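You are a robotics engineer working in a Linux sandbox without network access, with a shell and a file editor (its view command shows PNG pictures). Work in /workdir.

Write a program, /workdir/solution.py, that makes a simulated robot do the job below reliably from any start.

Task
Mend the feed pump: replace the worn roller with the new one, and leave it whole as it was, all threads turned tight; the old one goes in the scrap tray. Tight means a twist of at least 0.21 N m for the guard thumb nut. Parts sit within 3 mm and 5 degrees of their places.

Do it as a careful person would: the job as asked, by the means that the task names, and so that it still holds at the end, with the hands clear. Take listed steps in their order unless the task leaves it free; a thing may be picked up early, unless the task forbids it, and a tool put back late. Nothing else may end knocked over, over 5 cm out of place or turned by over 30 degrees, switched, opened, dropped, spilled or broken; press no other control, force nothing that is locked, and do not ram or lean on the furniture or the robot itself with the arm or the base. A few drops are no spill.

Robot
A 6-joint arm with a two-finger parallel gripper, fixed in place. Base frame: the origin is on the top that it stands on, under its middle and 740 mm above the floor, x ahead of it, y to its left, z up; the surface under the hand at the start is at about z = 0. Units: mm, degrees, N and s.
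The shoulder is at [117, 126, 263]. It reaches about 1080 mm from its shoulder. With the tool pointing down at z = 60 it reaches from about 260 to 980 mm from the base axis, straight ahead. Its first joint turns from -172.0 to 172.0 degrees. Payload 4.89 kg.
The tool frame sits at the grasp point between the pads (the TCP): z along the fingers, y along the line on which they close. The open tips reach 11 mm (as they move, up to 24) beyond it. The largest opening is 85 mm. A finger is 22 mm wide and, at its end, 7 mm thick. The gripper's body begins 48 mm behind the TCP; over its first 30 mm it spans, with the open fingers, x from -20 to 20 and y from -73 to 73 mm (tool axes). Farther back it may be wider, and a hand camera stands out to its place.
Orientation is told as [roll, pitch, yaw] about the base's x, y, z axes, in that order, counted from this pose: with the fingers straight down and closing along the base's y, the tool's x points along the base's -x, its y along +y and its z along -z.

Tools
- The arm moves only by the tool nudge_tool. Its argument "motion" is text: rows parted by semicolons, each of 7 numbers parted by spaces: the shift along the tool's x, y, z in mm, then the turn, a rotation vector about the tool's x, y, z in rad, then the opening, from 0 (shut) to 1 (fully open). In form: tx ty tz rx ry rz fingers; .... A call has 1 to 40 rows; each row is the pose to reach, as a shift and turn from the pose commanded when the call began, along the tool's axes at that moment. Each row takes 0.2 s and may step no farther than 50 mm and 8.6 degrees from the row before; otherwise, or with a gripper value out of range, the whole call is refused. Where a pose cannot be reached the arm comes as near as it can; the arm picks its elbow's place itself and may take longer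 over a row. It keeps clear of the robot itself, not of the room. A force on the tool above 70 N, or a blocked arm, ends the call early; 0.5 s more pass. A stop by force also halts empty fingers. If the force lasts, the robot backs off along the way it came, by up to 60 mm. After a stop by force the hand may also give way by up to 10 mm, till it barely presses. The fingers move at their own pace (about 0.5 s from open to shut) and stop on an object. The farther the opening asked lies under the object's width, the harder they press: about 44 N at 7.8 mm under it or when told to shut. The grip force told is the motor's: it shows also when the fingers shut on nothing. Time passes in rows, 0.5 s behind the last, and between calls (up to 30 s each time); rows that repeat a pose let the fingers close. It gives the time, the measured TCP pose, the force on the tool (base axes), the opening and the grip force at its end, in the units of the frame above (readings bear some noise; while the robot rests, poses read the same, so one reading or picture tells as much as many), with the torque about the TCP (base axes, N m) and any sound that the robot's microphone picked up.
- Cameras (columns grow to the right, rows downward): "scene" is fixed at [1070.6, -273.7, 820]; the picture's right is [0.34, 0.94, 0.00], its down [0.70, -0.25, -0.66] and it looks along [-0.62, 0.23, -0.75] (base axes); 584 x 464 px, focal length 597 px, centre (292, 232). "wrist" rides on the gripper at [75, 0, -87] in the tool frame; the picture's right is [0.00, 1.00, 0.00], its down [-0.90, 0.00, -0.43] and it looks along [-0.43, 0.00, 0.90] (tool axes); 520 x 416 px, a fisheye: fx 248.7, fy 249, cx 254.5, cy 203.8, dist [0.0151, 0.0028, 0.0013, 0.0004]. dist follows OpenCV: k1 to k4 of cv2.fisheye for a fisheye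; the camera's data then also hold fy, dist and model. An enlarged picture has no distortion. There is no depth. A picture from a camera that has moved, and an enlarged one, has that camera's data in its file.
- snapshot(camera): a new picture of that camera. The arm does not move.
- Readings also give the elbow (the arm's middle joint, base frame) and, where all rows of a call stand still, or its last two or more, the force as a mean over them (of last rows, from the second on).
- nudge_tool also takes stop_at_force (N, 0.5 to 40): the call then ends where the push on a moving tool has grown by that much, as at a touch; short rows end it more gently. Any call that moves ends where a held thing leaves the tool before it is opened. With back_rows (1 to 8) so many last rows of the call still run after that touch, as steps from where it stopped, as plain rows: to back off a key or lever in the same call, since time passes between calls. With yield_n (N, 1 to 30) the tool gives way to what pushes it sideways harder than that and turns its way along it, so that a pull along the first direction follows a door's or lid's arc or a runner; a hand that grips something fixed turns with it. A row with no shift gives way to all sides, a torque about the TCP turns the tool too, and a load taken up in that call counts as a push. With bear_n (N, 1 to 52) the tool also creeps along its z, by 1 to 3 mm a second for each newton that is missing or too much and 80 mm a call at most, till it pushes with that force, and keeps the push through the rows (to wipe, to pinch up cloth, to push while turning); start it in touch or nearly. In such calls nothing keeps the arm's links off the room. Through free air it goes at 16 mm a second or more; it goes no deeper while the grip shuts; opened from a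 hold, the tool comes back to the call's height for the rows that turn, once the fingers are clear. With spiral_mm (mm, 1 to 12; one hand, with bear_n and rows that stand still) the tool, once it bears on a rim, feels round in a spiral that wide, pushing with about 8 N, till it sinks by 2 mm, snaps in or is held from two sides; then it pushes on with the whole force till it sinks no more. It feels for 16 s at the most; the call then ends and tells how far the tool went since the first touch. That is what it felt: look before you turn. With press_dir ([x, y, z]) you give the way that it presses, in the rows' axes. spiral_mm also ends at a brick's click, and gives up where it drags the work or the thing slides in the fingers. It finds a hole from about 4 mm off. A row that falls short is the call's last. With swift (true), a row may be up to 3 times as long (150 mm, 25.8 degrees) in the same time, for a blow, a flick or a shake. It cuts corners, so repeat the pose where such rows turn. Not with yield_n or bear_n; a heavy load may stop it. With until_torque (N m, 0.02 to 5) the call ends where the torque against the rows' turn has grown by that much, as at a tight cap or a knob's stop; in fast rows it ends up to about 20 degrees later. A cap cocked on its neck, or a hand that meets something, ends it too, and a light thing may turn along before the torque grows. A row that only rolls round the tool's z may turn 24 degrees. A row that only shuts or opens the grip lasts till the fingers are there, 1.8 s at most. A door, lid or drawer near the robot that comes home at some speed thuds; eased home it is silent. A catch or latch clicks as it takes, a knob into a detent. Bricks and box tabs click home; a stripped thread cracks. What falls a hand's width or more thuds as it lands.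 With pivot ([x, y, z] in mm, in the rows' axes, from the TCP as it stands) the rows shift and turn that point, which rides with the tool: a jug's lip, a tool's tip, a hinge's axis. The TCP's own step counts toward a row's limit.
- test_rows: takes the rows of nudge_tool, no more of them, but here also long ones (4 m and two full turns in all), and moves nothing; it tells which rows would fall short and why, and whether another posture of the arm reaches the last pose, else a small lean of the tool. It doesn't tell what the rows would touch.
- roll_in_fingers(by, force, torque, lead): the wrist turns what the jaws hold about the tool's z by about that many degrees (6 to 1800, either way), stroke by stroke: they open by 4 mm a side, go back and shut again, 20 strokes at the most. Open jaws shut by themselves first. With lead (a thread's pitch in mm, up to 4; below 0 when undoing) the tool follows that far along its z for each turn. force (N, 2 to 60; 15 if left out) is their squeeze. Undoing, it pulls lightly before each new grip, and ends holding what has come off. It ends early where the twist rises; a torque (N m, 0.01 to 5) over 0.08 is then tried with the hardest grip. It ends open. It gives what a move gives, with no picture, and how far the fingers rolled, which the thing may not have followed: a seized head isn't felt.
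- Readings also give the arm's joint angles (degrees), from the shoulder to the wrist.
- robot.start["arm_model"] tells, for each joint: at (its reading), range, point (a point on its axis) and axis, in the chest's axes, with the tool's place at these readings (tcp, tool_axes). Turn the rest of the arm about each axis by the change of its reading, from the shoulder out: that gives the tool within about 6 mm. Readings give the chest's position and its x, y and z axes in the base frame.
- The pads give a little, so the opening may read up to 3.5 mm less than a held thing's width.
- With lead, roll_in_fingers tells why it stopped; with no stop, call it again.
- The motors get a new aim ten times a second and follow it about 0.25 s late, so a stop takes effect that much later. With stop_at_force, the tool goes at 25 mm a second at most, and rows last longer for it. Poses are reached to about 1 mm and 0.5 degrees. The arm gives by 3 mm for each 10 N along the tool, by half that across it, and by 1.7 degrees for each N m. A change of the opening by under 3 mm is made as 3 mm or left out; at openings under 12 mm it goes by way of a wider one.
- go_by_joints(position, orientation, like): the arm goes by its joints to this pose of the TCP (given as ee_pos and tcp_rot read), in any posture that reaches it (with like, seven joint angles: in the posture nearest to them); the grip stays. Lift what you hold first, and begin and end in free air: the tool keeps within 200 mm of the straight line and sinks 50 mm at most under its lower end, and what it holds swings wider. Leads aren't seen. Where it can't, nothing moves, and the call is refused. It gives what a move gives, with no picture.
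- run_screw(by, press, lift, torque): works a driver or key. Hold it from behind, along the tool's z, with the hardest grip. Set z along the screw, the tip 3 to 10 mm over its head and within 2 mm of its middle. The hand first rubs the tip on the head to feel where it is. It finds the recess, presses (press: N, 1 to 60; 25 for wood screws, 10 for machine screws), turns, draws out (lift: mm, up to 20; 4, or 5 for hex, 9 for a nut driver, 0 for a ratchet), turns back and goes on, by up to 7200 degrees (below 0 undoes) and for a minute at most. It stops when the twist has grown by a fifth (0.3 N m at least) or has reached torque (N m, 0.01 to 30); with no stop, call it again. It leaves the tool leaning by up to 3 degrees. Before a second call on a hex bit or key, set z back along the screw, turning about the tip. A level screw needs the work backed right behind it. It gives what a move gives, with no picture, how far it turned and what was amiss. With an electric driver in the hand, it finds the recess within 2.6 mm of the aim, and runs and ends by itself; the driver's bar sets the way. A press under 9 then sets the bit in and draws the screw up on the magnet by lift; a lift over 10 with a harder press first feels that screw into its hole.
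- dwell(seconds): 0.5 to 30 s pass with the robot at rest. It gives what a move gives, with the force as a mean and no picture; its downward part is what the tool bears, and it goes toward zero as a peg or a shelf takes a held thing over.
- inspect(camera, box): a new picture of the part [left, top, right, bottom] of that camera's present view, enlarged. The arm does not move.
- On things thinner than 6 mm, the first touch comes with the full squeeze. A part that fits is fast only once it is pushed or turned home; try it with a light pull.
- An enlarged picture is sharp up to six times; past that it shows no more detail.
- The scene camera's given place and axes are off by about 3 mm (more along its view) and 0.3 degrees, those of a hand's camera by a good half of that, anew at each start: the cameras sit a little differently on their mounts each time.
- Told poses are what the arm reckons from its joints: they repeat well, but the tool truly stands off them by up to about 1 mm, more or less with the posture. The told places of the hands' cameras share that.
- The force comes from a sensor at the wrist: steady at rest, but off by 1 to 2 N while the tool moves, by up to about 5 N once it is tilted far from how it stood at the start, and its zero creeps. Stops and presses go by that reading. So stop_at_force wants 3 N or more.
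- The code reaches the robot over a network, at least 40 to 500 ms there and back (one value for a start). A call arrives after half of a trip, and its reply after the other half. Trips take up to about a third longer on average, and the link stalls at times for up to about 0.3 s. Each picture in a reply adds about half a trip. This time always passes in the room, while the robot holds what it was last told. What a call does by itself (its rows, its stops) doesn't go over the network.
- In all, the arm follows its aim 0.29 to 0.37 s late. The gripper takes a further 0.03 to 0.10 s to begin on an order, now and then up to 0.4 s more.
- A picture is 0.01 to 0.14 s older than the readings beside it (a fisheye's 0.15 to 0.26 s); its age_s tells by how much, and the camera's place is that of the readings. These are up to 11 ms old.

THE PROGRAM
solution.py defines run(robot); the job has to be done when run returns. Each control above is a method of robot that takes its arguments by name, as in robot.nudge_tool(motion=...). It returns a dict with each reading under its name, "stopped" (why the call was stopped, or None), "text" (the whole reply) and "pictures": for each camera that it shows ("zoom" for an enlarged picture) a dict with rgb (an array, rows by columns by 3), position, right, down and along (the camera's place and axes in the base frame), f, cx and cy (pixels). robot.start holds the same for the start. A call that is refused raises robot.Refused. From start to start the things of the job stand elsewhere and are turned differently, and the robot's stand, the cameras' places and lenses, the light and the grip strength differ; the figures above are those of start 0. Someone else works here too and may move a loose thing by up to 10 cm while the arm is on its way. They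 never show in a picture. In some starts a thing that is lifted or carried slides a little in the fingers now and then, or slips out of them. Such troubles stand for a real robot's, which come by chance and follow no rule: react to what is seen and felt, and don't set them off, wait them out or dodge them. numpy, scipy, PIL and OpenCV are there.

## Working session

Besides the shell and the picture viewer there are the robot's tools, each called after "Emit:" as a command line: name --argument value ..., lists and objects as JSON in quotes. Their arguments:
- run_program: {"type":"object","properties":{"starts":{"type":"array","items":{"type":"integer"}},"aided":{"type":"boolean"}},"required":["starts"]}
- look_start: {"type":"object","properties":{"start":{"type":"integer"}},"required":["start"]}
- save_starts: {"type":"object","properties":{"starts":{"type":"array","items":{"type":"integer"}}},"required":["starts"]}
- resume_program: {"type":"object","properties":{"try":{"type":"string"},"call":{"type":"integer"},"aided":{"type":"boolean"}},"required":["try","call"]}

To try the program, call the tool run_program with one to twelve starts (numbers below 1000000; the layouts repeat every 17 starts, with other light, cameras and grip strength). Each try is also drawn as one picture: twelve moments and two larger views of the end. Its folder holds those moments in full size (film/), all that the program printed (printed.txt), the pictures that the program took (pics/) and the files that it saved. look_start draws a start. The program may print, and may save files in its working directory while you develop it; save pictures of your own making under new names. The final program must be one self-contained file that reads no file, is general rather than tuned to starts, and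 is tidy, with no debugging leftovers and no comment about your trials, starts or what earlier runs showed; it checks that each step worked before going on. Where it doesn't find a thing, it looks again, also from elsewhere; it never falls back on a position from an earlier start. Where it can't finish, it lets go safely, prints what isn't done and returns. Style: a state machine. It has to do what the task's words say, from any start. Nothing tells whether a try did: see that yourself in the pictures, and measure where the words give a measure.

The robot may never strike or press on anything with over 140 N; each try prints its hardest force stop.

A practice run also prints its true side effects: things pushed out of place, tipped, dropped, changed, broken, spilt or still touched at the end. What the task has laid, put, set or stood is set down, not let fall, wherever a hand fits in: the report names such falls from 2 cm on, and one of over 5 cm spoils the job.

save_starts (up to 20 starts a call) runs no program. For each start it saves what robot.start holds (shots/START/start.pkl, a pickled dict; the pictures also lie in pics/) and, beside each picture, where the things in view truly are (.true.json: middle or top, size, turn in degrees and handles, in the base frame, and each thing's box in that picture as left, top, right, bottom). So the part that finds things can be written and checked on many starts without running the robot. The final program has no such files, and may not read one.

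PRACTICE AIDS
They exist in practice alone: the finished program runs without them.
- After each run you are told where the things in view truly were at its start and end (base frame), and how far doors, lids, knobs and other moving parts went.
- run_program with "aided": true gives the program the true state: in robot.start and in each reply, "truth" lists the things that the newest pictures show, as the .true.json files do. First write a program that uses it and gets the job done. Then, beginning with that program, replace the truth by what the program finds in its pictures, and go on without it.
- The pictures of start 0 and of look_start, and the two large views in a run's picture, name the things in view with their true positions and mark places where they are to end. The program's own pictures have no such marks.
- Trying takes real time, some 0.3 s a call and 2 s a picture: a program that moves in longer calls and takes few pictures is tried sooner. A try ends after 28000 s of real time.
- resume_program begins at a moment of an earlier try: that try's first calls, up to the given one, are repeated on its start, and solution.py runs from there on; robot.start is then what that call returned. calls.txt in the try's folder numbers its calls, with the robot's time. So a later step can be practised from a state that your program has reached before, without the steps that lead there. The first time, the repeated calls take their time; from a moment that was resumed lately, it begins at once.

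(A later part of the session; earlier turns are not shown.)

```bash
cd /workdir; cat src/f_worker.py
```

```text
# ---------------------------------------------------------------- looking, planning and handling

CARRY_Z = 192.0  # TCP height at which a held part clears the studs
CLEAR_Z = 260.0  # TCP height at which the hand is well clear of the work
HIGH_Z = 380.0  # TCP height over everything on the bench
PUSH_OPENING = 12.0
GOOD_MATCH = 0.55


class Missing(Trouble):
    """A thing is not where it was last seen."""

    def __init__(self, thing):
        super().__init__("the %s is not where it was" % thing.name)
        self.thing = thing


class Worker:
    """What is known of the bench, and the skills that the steps of the job are made of."""

    def __init__(self, robot):
        self.robot, self.arm, self.bench = robot, Arm(robot), Bench()
        self.pump = Thing("pump", DRIVE, "blue", (9000, 50000), 360)
        self.pump.solids = DRIVE + [s for p in PINS for s in placed(NEW_ROLLER[:1], flat(*p, ROLLER_Z), seen=False)]
        self.tray = Thing("scrap tray", TRAY, "red", (5000, 22000), 180, TRAY_FLOOR)
        self.nuts, self.guard, self.spider, self.worn, self.new = make_parts()
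        self.parts = [*self.nuts, self.guard, self.spider, self.worn, self.new]
        self.part = None  # the part being worked on
        self.in_hand = None  # its pose in the tool frame, while it is held

    # ---- what is known

    def known(self, but=None):
        """The things whose places are known."""
        for part in self.parts:
            if part.fitted:
                unknown = self.pump.pose is None or part.seat is None
                part.pose = None if unknown else shifted(self.pump.pose @ part.seat, part.lift * UP)
        return [t for t in (self.pump, self.tray, *self.parts) if t.pose is not None and t is not but]

    def room(self, but=None, wary=True):
        return Room(self.bench.heights(self.known(but), wary))

    def shape_of(self, thing):
        """A thing's solids; for the pump, with the parts that are on it now."""
        if thing is not self.pump:
            return thing.solids
        solids = list(thing.solids)
        for part in self.parts:
            if part.fitted and part.seat is not None:
                solids += placed([s for s in part.solids if not s.group.startswith("mark")],
                                 shifted(part.seat, part.lift * UP))
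        return [Solid(s.points, s.group, s.shade) if s.group == "plate" else s for s in solids]

    # ---- looking

    def without_held(self, view, see_through=False):
        if self.in_hand is None:
            return view
        m = self.arm.tool @ self.in_hand
        return view.without([apply(m, s.points) for s in self.part.solids if s.opaque or not see_through])

    def close_up(self, thing, m, margin=10.0):
        return self.without_held(self.arm.close_up(apply(m, thing.points), margin), see_through=True)

    def hover_over(self, m, height, angle):
        """Take the open hand over a place, with the wrist at this angle."""
        self.arm.through(self.way_to(self.arm.with_wrist(pointing_down((*m[:2, 3], height), 0), angle)), FULL_OPENING)

    def from_three_sides(self, thing, m, margin):
        """Close-ups of a thing's place, with the hand camera on three sides of it."""
        views = []
        for angle, height in ((-20, 250), (70, 200), (160, 200)):
            self.hover_over(m, height, angle)
            views.append(self.close_up(thing, m, margin))
        return views

    @staticmethod
    def stands_out(part, view, m):
        """Tell whether something else than the mat shows where a part is thought to be."""
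        inside = view.cover([apply(m, s.points) for s in part.solids if s.opaque]) & view.clear
        return inside.any() and view.colours()["mat"][inside].mean() < 0.6

    def measure(self, thing, view, m, reach, yaws=(0,)):
        """Fit a thing that stands near the pose m; None if it does not show there."""
        solids = self.shape_of(thing)
        far = m[2, 3] < view.eye[2] - 350
        play = (5, 5, 3 * far, 0, 0, 5 * thing.shows_turns(m))
        fit = Fit([view], solids, search([view], solids, spun(m, yaws), reach)[0], play)
        fit.pose = at_height(fit.pose, m[2, 3])
        good = fit.match > GOOD_MATCH and fit.seen > 0.25
        return fit if good and (thing not in self.parts or self.stands_out(thing, view, fit.pose)) else None

    def make_out(self, part, views, places):
        """Fit a part that lies, any way up, near one of these places (x, y, level)."""
        trials, tints = [], [grown(part.tint(view.colours()), 6) for view in views]
        for level in {place[2] for place in places}:
            tinted = [view.only(tint) for view, tint in zip(self.above(level, views, part), tints)]
            trials += [(*search(tinted, part.solids, poses, 35, whole=True), level)
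                       for place in places if place[2] == level for poses in part.attitudes(place)]
        trials.sort(key=lambda trial: -trial[1])
        return best_of(self.refine(part, views, m, level) for m, _, level in trials[:12])

    def refine(self, part, views, m, level):
        """Fit a part that lies about so on a level; a free tilt has to match clearly better."""
        views, fits = self.above(level, views, part), []
        m = search(views, part.solids, spun(m, range(-6, 7, 3) if part.shows_turns(m) else (0,)), 4)[0]
        resting, free = (4, 4, 6 * (level > TRAY_Z), 0, 0, 8), (4, 4, 6, 12, 12, 8)
        for play, handicap in ((resting, 0), (free, 0.08))[:len(views)]:
            fit = Fit(views, part.solids, m, play, pose(apply(m, part.middle)), reaches=(8, 6, 4, 3, 2, 2))
            fit.match = agreement(views, part.solids, fit.pose) - handicap
            if (fit.match > GOOD_MATCH + 0.07 * (len(views) > 1) and fit.seen > 0.35
                    and part.lowest(fit.pose) > min(level, DECK_Z) - 2
                    and any(self.stands_out(part, view, fit.pose) for view in views)):
                fits.append(fit)
        return best_of(fits)

    def above(self, level, views, part):
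        """These views, less the known things that could hide a part lying on this level."""
        higher = [piece for thing in self.known(but=part) if thing.floor is None or level != TRAY_Z
                  for solid, piece in zip(thing.solids, thing.pieces())
                  if solid.opaque and piece[:, 2].max() > level + 8]
        return [view.without(higher) for view in views]

    def look_again(self, thing, reach=8.0):
        """Measure a thing from where the hand is."""
        turns = (-2, 0, 2) if thing.radius > 50 else (-8, -4, 0, 4, 8) if thing.shows_turns(thing.pose) else (0,)
        fit = self.measure(thing, self.close_up(thing, thing.pose, reach + 4), thing.pose, reach, turns)
        if not fit:
            raise Missing(thing)
        thing.pose = fit.pose

    def look_around(self, place):
        """See that the pump and the tray have not been moved, and map the bench around a place."""
        view = self.without_held(self.arm.snapshot())
        mat = view.colours()["mat"]
        for thing in (self.pump, self.tray):
            inside = ~grown(~view.cover(thing.pieces()[:1]), 3) & view.clear
            if inside.sum() > 400 and mat[inside].mean() > 0.15:
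                raise Missing(thing)
        self.bench.observe([view], self.known(), around=place)

    def spot(self, thing, view):
        """Look for a thing in an overview that the hand camera has just taken."""
        level = DECK_Z if thing is self.pump else thing.height * 0.7
        for x, y, yaw in self.bench.blobs(view, thing, self.known(but=thing), level)[:4]:
            zoom = self.close_up(thing, flat(x, y, 0, yaw), 25)
            if thing.period == 120:
                tries = [(0, range(0, 120, 8))]
            elif thing.period:
                tries = [(yaw + quarter, range(-9, 10, 3)) for quarter in range(0, thing.period, 90)]
            else:
                tries = [(0, (0,))]
            fit = best_of(self.measure(thing, zoom, flat(x, y, 0, yaw), 8 + thing.radius / 6, turns)
                          for yaw, turns in tries)
            if fit and fit.match > GOOD_MATCH + 0.07 and fit.seen > 0.7:
                thing.move_to(fit.pose)
                return True
        return False

    def spot_fallen(self, part, view):
        """Look in such an overview for a part on the mat or on another part, and from nearer to see how it lies."""
        known, top, hints = self.known(but=part), self.bench.top(), []
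        for x, y, _ in self.bench.blobs(view, part, known, part.height * 0.7)[:4]:
            levels = {0, *(t.height for t in known if t in self.parts and apart(t.pose, flat(x, y)) < 45
                           and not t.fitted)}
            places = [(x, y, level) for level in levels]
            if top[Bench.cells((x, y))] and self.make_out(part, [self.close_up(part, flat(x, y), 35)], places):
                hints.append(places)
        for places in hints:
            fit = self.make_out(part, self.from_three_sides(part, flat(*places[0]), 35), places)
            if fit:
                part.move_to(fit.pose)
                return True
        return False

    def comb(self, part, thing):
        """Look for a part that has fallen onto its seat, onto the pump or into the tray."""
        views, fit = self.from_three_sides(thing, thing.pose, 14), None
        spots, levels = [(-30, 0), (30, 0)], [TRAY_Z]
        if thing is self.pump:
            seats = [shifted(thing.pose @ part.seat, lift * UP) for lift in (0, 7)]
            fit = best_of(self.refine(part, views, seat, seat[2, 3]) for seat in seats)
            spots = product((-66, 0, 66), (-35, 35))
            levels = np.arange(DECK_Z + 2, part.seat[2, 3] + part.travel + 7, 13)
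        if not fit or fit.match < 0.8:
            places = [(*apply(thing.pose, (x, y, 0))[:2], level) for x, y in spots for level in levels]
            fit = best_of([fit, self.make_out(part, views, places)])
        if fit:
            part.move_to(fit.pose)
        return bool(fit)

    def overviews(self, middle):
        """Take the hand high over the bench, to one place after another, and yield what it sees."""
        arm, heading, out = self.arm, bearing(middle), float(np.linalg.norm(middle[:2]))
        for farther, aside in ((-40, 30), (-110, -170), (170, -30), (-150, 170), (120, 150), (120, -220)):
            place = turn("z", heading) @ (np.clip(out + farther, 350, 800), aside, HIGH_Z)
            arm.through(arm.route(pointing_down(place, heading), min(HIGH_Z, max(arm.aim[2, 3], 330))),
                        FULL_OPENING if self.in_hand is None else None)
            yield self.without_held(arm.snapshot())

    def watch_held(self):
        """Measure how the part sits in the fingers now; tell whether it shows there."""
        tool = self.arm.tool
        fit = self.fit_held(self.arm.close_up(apply(tool @ self.in_hand, self.part.points), 9))
        if fit.match > GOOD_MATCH:
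            self.in_hand = np.linalg.inv(tool) @ fit.pose
        return fit.match > GOOD_MATCH

    def fit_held(self, view):
        """The held part's best fit. It may have slid, turned or tipped, but it stays between the pads."""
        part, pads = self.part, view.tool @ pose((0, 0, tip_reach(self.part.width) - 6))
        play = np.array([2, 0.2, 2, 0, 0, 3 if part.period else 0])
        turns = range(-15, 16, 3) if part is self.spider else (0,)

        def fit_from(slide, tip, play):
            m = pads @ pose((0, 0, slide), turn("y", tip)) @ np.linalg.inv(pads) @ view.tool @ self.in_hand
            m = search([view], part.solids, spun(m, turns), 4, along=pads[:3, 0])[0]
            return Fit([view], part.solids, m, play, pads, reaches=(6, 4, 3, 2, 2))

        straight = best_of(fit_from(slide, 0, play) for slide in (0, 4, 8, -4))
        tipped = best_of(fit_from(slide, tip, play + (0, 0, 0, 0, 5, 0))
                         for slide in (0, 4) for tip in (0, -8, 8, -16, 16))
        differs = tilt_of(np.linalg.inv(straight.pose) @ tipped.pose) > 3
        return tipped if differs and tipped.match > straight.match + 0.02 else straight

    def held_plainly(self):
        """Tell whether the held part hangs straight and is deep enough in the fingers to be fitted."""
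        return tilt_of(self.in_hand) > 176 and self.in_hand[2, 3] < self.part.grip_height + 6.5

    # ---- planning

    def way_to(self, target):
        """The way to a pose, high enough for what stands between."""
        line = np.linspace(self.arm.aim[:3, 3], target[:3, 3], 30)
        room = Bench.distance(self.bench.heights([]) >= Bench.TALL)[Bench.cells(line)].min()
        return self.arm.route(target, CARRY_Z if room > 40 else 330)

    def first_in_reach(self, tools, scores):
        """The best of these tool poses that the arm can go to."""
        for k in np.argsort(-scores)[:40]:
            if scores[k] > -300 and self.arm.reaches(self.way_to(tools[k])):
                return tools[k]
        return None

    def roomiest(self, tools, opening, room, worth=0.0):
        """The best of these tool poses: room for the hand and for its way in counts most."""
        arm, rim = self.arm, hand_rim(opening)
        free = np.minimum(room.beside(apply(tools, np.vstack([rim, rim - (0, 0, 30)]))), arm.wrist_room(room, tools))
        lean = np.degrees(np.arccos(np.clip(-tools[:, 2, 2], -1, 1)))
        scores = worth + np.minimum(free, 25) + 3 * np.minimum(free, 6) - lean / 6 - arm.strain(tools)
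        return self.first_in_reach(tools, scores - 1000 * ((free < 1) | (lean > LEANS[1])))

    def plain_holds(self, part):
        """The holds from straight above, and their worth: the part goes back best as it came off."""
        holds = part.plain_holds((0, 180) if part.fitted and not part.period else None)
        same = [part.period and part.first_hold is not None and abs(wrap(yaw_of(hold) - part.first_hold)) < 30
                for hold in holds]
        return holds, 25.0 * np.array(same, bool)

    def plan_grasp(self, part):
        """Where to take a part: from straight above if that can be done, else with a lean, else nowhere."""
        choices = [lambda: self.plain_holds(part)] * (tilt_of(part.pose) < 4) + [part.leaning_holds] * (not part.fitted)
        for wary in (True, False):
            room = self.room(part, wary)
            for choice in choices:
                holds, worth = choice()
                grasp = self.roomiest(part.pose @ holds, part.opening, room, worth)
                if grasp is not None:
                    return grasp
        return None

    def plan_push(self, part):
        """How to push a hemmed-in part to where there is more room: the tool's first pose and its shift."""
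        room, from_edge = self.room(part, wary=False), Bench.distance(~self.bench.top())
        level, middle = part.lowest(part.pose), apply(part.pose, part.middle)
        body, rim = part.underside(part.pose) + level * UP, hand_rim(PUSH_OPENING)
        lengths, tools, shifts, worth = np.arange(10, 200, 10), [], [], []
        for heading in range(0, 360, 15):
            way = np.array([*polar(1, heading), 0])
            moved = body + np.outer(lengths, way)[:, None]
            free = room.beside(moved)
            passes = np.minimum.accumulate(free) > min(room.beside(body), 2) - 4
            passes &= from_edge[Bench.cells(moved)].min(axis=1) > 30
            behind = ((middle - body) @ way).max() + 20
            for yaw, lean, aside in product(range(heading, heading + 360, 90), (0, 20, 40), (0, -8, 8)):
                tool = pointing_down(middle - behind * way + aside * np.cross(UP, way), yaw, lean)
                tool = shifted(tool, (level + 4 - apply(tool, rim)[:, 2].min()) * UP)
                hand = room.beside(apply(tool, rim) + np.outer(lengths, way)[:, None])
                gain = np.minimum(free, 35) - lengths / 10 - abs(aside) / 2
                gain[~passes | (np.minimum.accumulate(hand) < 1)] = -999
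                tools.append(tool)
                shifts.append((lengths[gain.argmax()] + 8) * way)
                worth.append(2 * gain.max())
        tool = self.roomiest(np.array(tools), PUSH_OPENING, room, np.array(worth))
        if tool is None:
            raise Trouble("the fingers cannot get at the %s" % part.name)
        return tool, shifts[np.abs(np.array(tools) - tool).sum(axis=(1, 2)).argmin()]

    def hanging(self, level):
        """The pose of the tool, pointing down over the origin, that has the held part on this level."""
        tool = pointing_down((0, 0, 0), 0)
        return at_height(tool, level + max(-self.part.lowest(tool @ self.in_hand), tip_reach(self.part.width) + 1.5))

    def plan_parking(self, part):
        """A free place near the pump for the held part: the tool's pose there."""
        arm, bench, pump = self.arm, self.bench, self.pump.pose[:3, 3]
        (tilt,), (level,) = part.rests(np.linalg.inv(self.in_hand)[None], slack=3)
        if np.isinf(tilt):
            level = self.hanging(0)
        body = part.underside(level @ self.in_hand)
        plain = pointing_down((*body[:, :2].mean(axis=0), part.grip_height), 0)
        rim = np.vstack([apply(level, hand_rim(part.opening)), apply(plain, hand_rim(part.opening)), body])
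        room, from_edge = self.room(but=part), Bench.distance(~bench.top())
        places = bench.places[::4, ::4][bench.bare[::4, ::4]]
        out, from_pump = np.linalg.norm(places - arm.foot, axis=1), np.linalg.norm(places - pump[:2], axis=1)
        usable = (out > 320) & (out < 780) & (from_pump < 420) & (room.maps[0][Bench.cells(places)] > 15)
        places, from_pump = places[usable], from_pump[usable]
        line = np.linspace(places, np.tile(pump[:2], (len(places), 1)), 12, axis=1)
        detour = np.maximum(60 - Bench.distance(room.heights >= Bench.TALL)[Bench.cells(line)].min(axis=1), 0)
        tools, scores = [], []
        for yaw in range(0, 360, 15):
            frames = np.tile(flat(0, 0, 0, yaw), (len(places), 1, 1))
            frames[:, :2, 3] = places
            tool = frames @ level
            free = np.min([room.beside(apply(frames, rim)), arm.wrist_room(room, tool),
                           arm.wrist_room(room, frames @ plain)], axis=0)
            edge = from_edge[Bench.cells(apply(frames, body))].min(axis=1)
            score = (np.minimum(free, 30) + 3 * np.minimum(free, 10) + np.minimum(edge, 90) / 5
                     + 2 * np.minimum(edge, 30) - from_pump / 25 - detour / 5 - arm.strain(tool)
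                     - 20 * (np.abs(arm.wrist_at(tool)) > WRIST_LIMIT - 20) - 1000 * (np.minimum(free, edge) < 4))
            best = np.argsort(-score)[:3]
            tools += list(tool[best])
            scores += list(score[best])
        place = self.first_in_reach(tools, np.array(scores)) if tools else None
        if place is None:
            raise Trouble("there is no room for the %s" % part.name)
        return place

    # ---- handling

    def reach_for(self, part, grasp):
        """Bring the open fingers round a part, measuring it on the way."""
        arm, hold = self.arm, np.linalg.inv(part.pose) @ grasp
        lean = lean_of(grasp)
        over = pointing_down((*part.pose[:2, 3], max(CARRY_Z, grasp[2, 3] + 50)), yaw_of(grasp), np.clip(lean, 0, 25))
        arm.through(self.way_to(over), part.opening)
        if part.fitted:
            self.look_again(self.pump)
            self.known()
        else:
            self.look_around(part.pose[:3, 3])
            self.look_again(part, 14)
        short = part.height - part.grip_height + 30 if abs(lean) < 1 else 30
        back = pose((0, 0, -short))
        arm.through(arm.route(part.pose @ hold @ back, over[2, 3]))
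        self.look_again(part, 4)
        arm.settle(part.pose @ hold @ back)
        if arm.feel(arm.aim[:3, 2] * short, 6):
            arm.move(arm.aim @ back)
            raise Trouble("the fingers met something on the way to the %s" % part.name)

    def take_hold(self, part):
        """Shut the fingers on the part and note how it sits in them."""
        arm = self.arm
        arm.grip(0)
        if abs(arm.width - part.width) > 3:
            arm.move(arm.aim, part.opening)
            arm.move(arm.aim @ pose((0, 0, -30)))
            raise Trouble("the fingers did not close on the %s" % part.name)
        self.in_hand = np.linalg.inv(arm.tool) @ part.pose
        self.in_hand[1, 3] = 0

    def let_go(self):
        part, arm = self.part, self.arm
        part.pose = arm.tool @ self.in_hand
        if part.fitted and part in self.nuts:
            part.lift = max(part.pose[2, 3] - NUT_Z, 0)
        arm.grip(part.opening - 2)
        self.in_hand = None
        arm.move(shifted(arm.aim, 30 * UP))

    def set_down(self, level):
        """Lower the held part till it stands on a top at this level, and let go."""
        arm, part, seen = self.arm, self.part, self.watch_held()
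        arm.move(shifted(arm.aim, (level + 12 - part.lowest(arm.tool @ self.in_hand)) * UP))
        for _ in range(3):
            if not arm.feel((level - 5 - part.lowest(arm.tool @ self.in_hand)) * UP, 4, step=2.5):
                raise Trouble("the %s found nothing to stand on" % part.name)
            if part.lowest(arm.tool @ self.in_hand) < level + 2:
                break
            self.watch_held()
            if part.lowest(arm.tool @ self.in_hand) < level + 2:
                break
        self.let_go()
        if tilt_of(part.pose) < part.rights + 5:
            part.pose = flat(*part.pose[:2, 3], level, yaw_of(part.pose))
        part.pose = shifted(part.pose, (level - part.lowest(part.pose)) * UP)
        if not seen:
            raise Missing(part)

    def put_down(self):
        """Set the held part down on a free place of the bench."""
        arm, part = self.arm, self.part
        for _ in range(4):
            place = self.plan_parking(part)
            arm.through(self.way_to(at_height(place, CARRY_Z)))
            self.look_around(place[:3, 3])
            points = np.vstack([apply(place, hand_rim(part.opening)), part.underside(place @ self.in_hand)])
            if self.room(but=part).beside(points) > 3:
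                arm.move(shifted(place, 40 * UP))
                return self.set_down(0)
        raise Trouble("there is no room for the %s" % part.name)
```

```bash
cd /workdir; cat src/g_job.py
```

```text
# ---------------------------------------------------------------- the job

PITCH = 1.25
THREAD = 8.0  # how high a nut sits over its seat at the start of the thread
TIGHT = 0.40  # N m, with a margin over what is asked
MOST_VISITS = 14  # of one state for one part


class Job(Worker):
    """The state machine. Each state does one step, checks it and returns the next state."""

    def __init__(self, robot):
        super().__init__(robot)
        self.to_remove = [*self.nuts, self.guard, self.spider, self.worn]
        self.to_fit = [self.new, self.spider, self.guard, *self.nuts]
        self.surveyed = False
        self.sought = None  # the thing that has to be found again

    # ---- finding

    def survey(self):
        """Find the pump, the tray and the new roller, and map the free places."""
        start, bench = self.robot.start, self.bench
        views = [View(start["pictures"]["scene"], start)]
        rough = bench.blobs(views[0], self.pump, [], DECK_Z) + bench.blobs(self.arm.lens, self.pump, [], DECK_Z)
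        missing = [self.pump, self.tray, self.new]
        for view in self.overviews(np.array(rough[0][:2]) if rough else self.arm.aim[:2, 3]):
            views.append(view)
            missing = [thing for thing in missing if not self.spot(thing, view)]
            if not missing and len(views) > 3:
                bench.observe(views, self.known())
                return self.calibrate
        print("not found yet:", ", ".join(thing.name for thing in missing))
        return self.survey

    def calibrate(self):
        """Look at the pump from three sides, which tells how the hand camera really sits."""
        arm, pump, solids = self.arm, self.pump, self.shape_of(self.pump)
        views = self.from_three_sides(pump, pump.pose, 14)
        near = search(views[:1], solids, [pump.pose], 8)[0]
        fit = Fit(views, solids, near, mount=arm.mount, reaches=(10, 8, 6, 4, 3, 2, 2))
        either_way = (fit.pose, fit.pose @ flat(0, 0, 0, 180))
        pump.pose = max(either_way, key=lambda m: Fit(views, solids, m, reaches=(2,)).match)
        if min(agreement([view], solids, pump.pose) for view in views) < GOOD_MATCH:
            return self.survey
        arm.mount, self.surveyed = fit.mount, True
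        return self.choose

    def find_again(self):
        """Search for a thing that is not where it was: near there first, then all over the bench."""
        thing = self.pump if self.sought in self.parts and self.sought.fitted else self.sought
        loose, last = thing in self.parts, thing.pose[:3, 3]
        for middle, under in ((last, self.pump), (self.pump.pose[:3, 3], self.tray)):
            for k, view in enumerate(self.overviews(middle)):
                if self.spot_fallen(thing, view) if loose else self.spot(thing, view):
                    self.bench.observe([view], self.known(), around=thing.pose[:3, 3])
                    return self.choose
                if loose and k == 2 and self.comb(thing, under):
                    seat = self.pump.pose @ thing.seat
                    if thing in self.nuts and apart(thing.pose, seat) < 3 and tilt_of(thing.pose) < 5:
                        thing.fitted, thing.lift = True, thing.pose[2, 3] - NUT_Z
                    return self.choose
        return self.find_again

    def tell_worn(self):
        """See which of the three rollers is the brown one."""
        arm, pump = self.arm, self.pump
        arm.through(self.way_to(pointing_down((*pump.pose[:2, 3], CARRY_Z), yaw_of(arm.aim))), 60)
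        self.look_again(pump)
        view, warmth = self.close_up(pump, pump.pose), []
        for pin in PINS:
            face = [(*np.add(pin, polar(7, a)), SPIDER_Z) for a in range(0, 360, 20)]
            red, _, blue = np.median(view.read(view.rgb, view.project(apply(pump.pose, face))), axis=0)
            warmth.append(math.log((red + 8) / (blue + 8)))
        *sound, worn = np.argsort(warmth)
        if warmth[worn] - warmth[sound[1]] < 0.15:
            raise Trouble("no roller looks worn")
        self.worn.seat = self.new.seat = flat(*PINS[worn], ROLLER_Z, PIN_ANGLES[worn])
        pump.solids = DRIVE + [s for k in sound for s in placed(NEW_ROLLER[:1], flat(*PINS[k], ROLLER_Z))]
        return self.choose

    # ---- what comes next

    def choose(self):
        """Pick the next step from what is still to do."""
        if not self.to_remove and not self.to_fit:
            return self.look_over
        part = self.part = (self.to_remove or self.to_fit)[0]
        if self.in_hand is not None:
            if part.fitted:
                return self.release
            if part is self.worn:
                return self.scrap
            return self.slip_on if not self.to_remove and self.held_plainly() else self.park
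        if not part.fitted:
            return self.fetch
        if not self.to_remove:
            return self.screw_on if part in self.nuts else self.check_seat
        if part.seat is None:
            return self.tell_worn
        return self.unscrew if part in self.nuts else self.lift_off

    def release(self):
        self.let_go()
        return self.choose

    # ---- taking apart

    def grip_nut(self, angle):
        """Take hold of the nut on its stud, with the wrist at this angle."""
        nut = self.part
        self.known()
        self.reach_for(nut, self.arm.with_wrist(nut.pose @ nut.plain_holds()[0], angle))
        self.take_hold(nut)

    def swing_back(self, axis, angle, z):
        """Rows that open the fingers, turn the wrist to an angle at a height, and shut them again."""
        arm, wide = self.arm, 38.0
        here = pointing_down((*axis, z), yaw_of(arm.aim))
        back = arm.leg(here, arm.with_wrist(here, angle))
        return [(here, 0), (here, wide)] + [(m, wide) for m in back + back[-1:]] + [(back[-1], 0)]

    def stroke(self, start, angle, roll=23.0):
        """Rows that turn a held nut till the wrist is at an angle, following its thread."""
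        end = self.arm.with_wrist(start, angle)
        spin = self.arm.spin(start, end)
        return [(m, 0) for m in self.arm.leg(start, shifted(end, PITCH * spin / 360 * UP), spin=spin, roll=roll)]

    def unscrew(self):
        """Turn a nut off stroke by stroke; a light pull after each tells whether it is free."""
        arm, nut = self.arm, self.part
        self.grip_nut(WRIST_LIMIT)
        axis, rows = arm.aim[:2, 3], []
        for _ in range(14):
            rows += self.stroke(rows[-1][0] if rows else arm.aim, -WRIST_LIMIT)
            level = rows[-1][0][2, 3]
            stopped = arm.follow(rows + [(shifted(rows[-1][0], 2.2 * UP), 0)] * 2)
            arm.check_grip(stopped)
            if stopped:
                break
            if arm.tool[2, 3] > level + 1.3:
                nut.fitted, nut.pose = False, None
                if not arm.feel(14 * UP, 9):
                    return self.park
                nut.fitted = True
            rows = self.swing_back(axis, WRIST_LIMIT, level)
        self.let_go()
        raise Trouble("the %s does not come off" % nut.name)

    def lift_off(self):
        """Draw the guard, the spider or the worn roller off its studs or pins."""
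        part = self.part
        self.known()
        grasp = self.plan_grasp(part)
        if grasp is None:
            raise Trouble("the fingers cannot get at the %s" % part.name)
        self.reach_for(part, grasp)
        self.take_hold(part)
        part.fitted, part.pose, part.first_hold = False, None, yaw_of(np.linalg.inv(self.in_hand))
        if self.arm.feel((part.travel + 4) * UP, 15):
            self.let_go()
            part.fitted = True
            raise Trouble("the %s sticks" % part.name)
        return self.choose

    def park(self):
        """Set the held part down, for later or to take it anew."""
        self.put_down()
        if self.part in self.to_remove and self.part is not self.worn and tilt_of(self.part.pose) < 1:
            self.to_remove.remove(self.part)
        return self.choose

    def scrap(self):
        """Set the worn roller down in the middle of the tray."""
        arm, part, tray = self.arm, self.part, self.tray
        tools = tray.pose @ np.array(spun(self.hanging(TRAY_Z), range(0, 360, 15)))
        place = self.roomiest(tools, part.opening, self.room(but=tray))
        if place is None:
            raise Trouble("the tray is out of reach")
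        over_tray = np.linalg.inv(tray.pose) @ place
        arm.through(self.way_to(at_height(place, CARRY_Z)))
        self.look_again(tray, 14)
        arm.move(shifted(tray.pose @ over_tray, 40 * UP))
        self.look_again(tray)
        self.set_down(TRAY_Z)
        self.to_remove.remove(part)
        return self.choose

    # ---- putting together

    def fetch(self):
        """Pick a loose part up."""
        part, grasp = self.part, self.plan_grasp(self.part)
        if grasp is None:
            return self.push_free
        self.reach_for(part, grasp)
        self.take_hold(part)
        raised, part.pose = part.lowest(part.pose) > 2, None
        if raised and self.arm.feel((part.travel + 4) * UP, 15):
            self.let_go()
            raise Missing(part)
        return self.choose

    def seat_for_tool(self, turned):
        """The tool pose that puts the held part on its seat, with the tool turned about this far on the pump."""
        part = self.part
        seat = self.pump.pose @ part.seat
        yaw = yaw_of(self.pump.pose) + turned
        if part.period:
            yaw -= wrap(yaw_of(pointing_down((0, 0, 0), yaw) @ self.in_hand) - yaw_of(seat), part.period)
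        tool = pointing_down((0, 0, 0), yaw)
        return shifted(tool, seat[:3, 3] - (tool @ self.in_hand)[:3, 3])

    def above_seat(self):
        """How high the held part's foot is over its seat."""
        return (self.arm.tool @ self.in_hand)[2, 3] - self.part.seat[2, 3]

    def plan_fitting(self):
        """The tool's pose that fits the held part, turned as it was before if that can be."""
        arm, part = self.arm, self.part
        seat = self.pump.pose @ part.seat
        if part in self.nuts:
            return arm.with_wrist(seat @ part.plain_holds()[0], -WRIST_LIMIT)
        holds = part.plain_holds(None if part.period else (0, 180))
        as_before = [part.period and abs(wrap(yaw_of(hold @ self.in_hand))) < 30 for hold in holds]
        tool = self.roomiest(seat @ holds, part.opening, self.room(wary=False), 100.0 * np.array(as_before, bool))
        if tool is None:
            raise Trouble("the fingers cannot get at the seat of the %s" % part.name)
        return tool

    def lower_onto_seat(self):
        """Lower the held part and ease it past its chamfers; tell whether it went on."""
        arm, part = self.arm, self.part
        home = THREAD + 2 if part in self.nuts else 2
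        for twist, force in ((0, 5), (1.3, 6), (-2.6, 6)) if part.period else ((0, 5), (0, 9)):
            if twist:
                arm.follow([(arm.aim @ flat(0, 0, 0, twist), 0)])
            arm.feel(-(self.above_seat() + 3) * UP, force, step=3)
            if self.above_seat() > home:
                self.watch_held()
            if self.above_seat() < home:
                return True
        return False

    def slip_on(self):
        """Put the held part over its pins or studs and lower it; if it won't go, take it anew."""
        arm, part = self.arm, self.part
        first = self.plan_fitting()
        turned = yaw_of(first) - yaw_of(self.pump.pose)
        arm.through(self.way_to(at_height(self.seat_for_tool(turned), max(CARRY_Z, first[2, 3] + part.travel + 14))))
        self.look_again(self.pump)
        arm.move(shifted(self.seat_for_tool(turned), (part.travel + 14) * UP))
        for offset in [(0, 0)] * 2 + [polar(1.6, a) for a in (0, 180, 90, 270)]:
            if not self.watch_held() or not self.held_plainly():
                return self.park
            self.look_again(self.pump, 4)
            arm.settle(shifted(self.seat_for_tool(turned), (*offset, part.travel + 4)))
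            if self.lower_onto_seat():
                break
            arm.feel((part.travel + 5 - self.above_seat()) * UP, 15)
        else:
            return self.park
        part.fitted, part.lift = True, 0.0
        if part in self.nuts:
            return self.screw_on
        self.let_go()
        return self.check_seat

    def screw_on(self):
        """Run the nut down its stud."""
        arm, nut = self.arm, self.part
        if self.in_hand is None:
            self.grip_nut(-WRIST_LIMIT)
        axis = (self.pump.pose @ nut.seat)[:2, 3]
        arm.move(pointing_down(arm.aim[:3, 3] - 0.6 * UP, yaw_of(arm.aim)))
        for _ in range(12):
            if arm.follow(self.stroke(arm.aim, WRIST_LIMIT, 23 if self.above_seat() > 1.5 else 12), until_torque=0.12):
                return self.tighten
            grip = NUT_Z + self.above_seat() + nut.grip_height
            rows = self.swing_back(axis, -WRIST_LIMIT, grip)
            arm.follow([(arm.aim, rows[1][1])] + rows[1:])
            self.in_hand = pose((0, 0, nut.grip_height), DOWN)
        self.let_go()
        raise Trouble("the %s does not take the thread" % nut.name)

    def tighten(self):
        """Turn the nut in small steps till the twist, read at rest, is enough."""
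        arm, nut = self.arm, self.part
        arm.check_grip()
        if arm.wrist > WRIST_LIMIT - 50:
            arm.follow(self.swing_back(arm.aim[:2, 3], arm.wrist - 90, arm.aim[2, 3]))
        for _ in range(16):
            step = 6 if arm.twist < TIGHT - 0.2 else 3
            arm.follow([(pose(arm.aim[:3, 3], turn("z", -step) @ arm.aim[:3, :3]), 0)])
            if arm.twist >= TIGHT:
                print("the %s is tight: %.2f N m" % (nut.name, arm.twist))
                self.let_go()
                return self.check_seat
        arm.follow(self.swing_back(arm.aim[:2, 3], -WRIST_LIMIT, arm.aim[2, 3]))
        return self.screw_on

    def check_seat(self):
        """See that the part lies on its seat; if it sits too high, it comes off again."""
        part = self.part
        seat = self.pump.pose @ part.seat
        view = self.close_up(part, seat)
        fit = Fit([view], part.solids, search([view], part.solids, [seat], 10, along=UP)[0],
                  (0.7, 0.7, 2, 0, 0, 3 if part.period else 0), reaches=(6, 4, 3, 2))
        if fit.match < 0.5:
            part.fitted, part.pose, part.lift = False, seat, 0.0
            raise Missing(part)
        part.lift = max(fit.pose[2, 3] - seat[2, 3], 0)
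        if part.lift > 2.5:
            self.to_remove.append(part)
            raise Trouble("the %s sits too high" % part.name)
        self.to_fit.remove(part)
        return self.choose

    def look_over(self):
        """Go over the work once more: the pump is whole, and the worn roller lies in the tray."""
        worn = self.worn
        for thing in (self.pump, self.tray):
            self.hover_over(thing.pose, CLEAR_Z, self.arm.wrist)
            self.look_again(thing)
        if not self.measure(worn, self.close_up(worn, worn.pose), worn.pose, 8) and not self.comb(worn, self.tray):
            self.to_remove.append(worn)
            raise Missing(worn)
        return self.finish

    def finish(self):
        self.withdraw()
        print("The pump is mended.")
        return None

    # ---- when a step fails

    def retrieve(self):
        """Look for a part that has left the fingers."""
        arm, part = self.arm, self.part
        part.fitted, part.pose, self.in_hand = False, arm.tool @ self.in_hand, None
        arm.move(at_height(arm.aim, max(arm.aim[2, 3], CARRY_Z)), FULL_OPENING)
        self.sought = part
        return self.find_again

    def push_free(self):
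        """Push a part that the fingers cannot get round to a place with more room."""
        arm, part = self.arm, self.part
        tool, shift = self.plan_push(part)
        arm.through(self.way_to(shifted(tool, 40 * UP)), PUSH_OPENING)
        if not arm.feel(-40 * UP, 5):
            arm.feel(shift, 8)
            part.pose = shifted(part.pose, shift)
        arm.move(shifted(arm.aim, 40 * UP))
        self.sought = part
        return self.find_again

    def give_up(self):
        """Put down what is held, take the hand clear and tell what is left to do."""
        for step in (self.put_aside, self.let_go_below, self.withdraw):
            try:
                step()
            except Exception as trouble:
                print(trouble)
        for part in self.to_remove:
            print("NOT DONE: the %s is not taken off" % part.name)
        for part in self.to_fit:
            print("NOT DONE: the %s is not fitted" % part.name)
        return None

    def put_aside(self):
        if self.in_hand is not None and not self.part.fitted:
            self.put_down()

    def let_go_below(self):
        """Lower what is still held onto whatever is under it, and let go."""
        if self.in_hand is not None:
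            self.arm.feel(-self.arm.aim[2, 3] * UP, 4)
            self.let_go()

    def withdraw(self):
        self.arm.move(at_height(self.arm.aim, max(self.arm.aim[2, 3], CLEAR_Z)))

    def run(self):
        state, visits = self.survey, Counter()
        while state:
            visits[state, self.part] += 1
            if visits[state, self.part] > MOST_VISITS * (10 if state == self.choose else 1):
                state = self.give_up
            try:
                state = state()
            except Dropped:
                print("the %s has left the fingers" % self.part.name)
                state = self.retrieve
            except Missing as trouble:
                print(trouble)
                self.sought, state = trouble.thing, self.find_again
            except Exception as trouble:
                print(trouble)
                state = self.choose if self.surveyed else self.survey


def run(robot):
    Job(robot).run()
```

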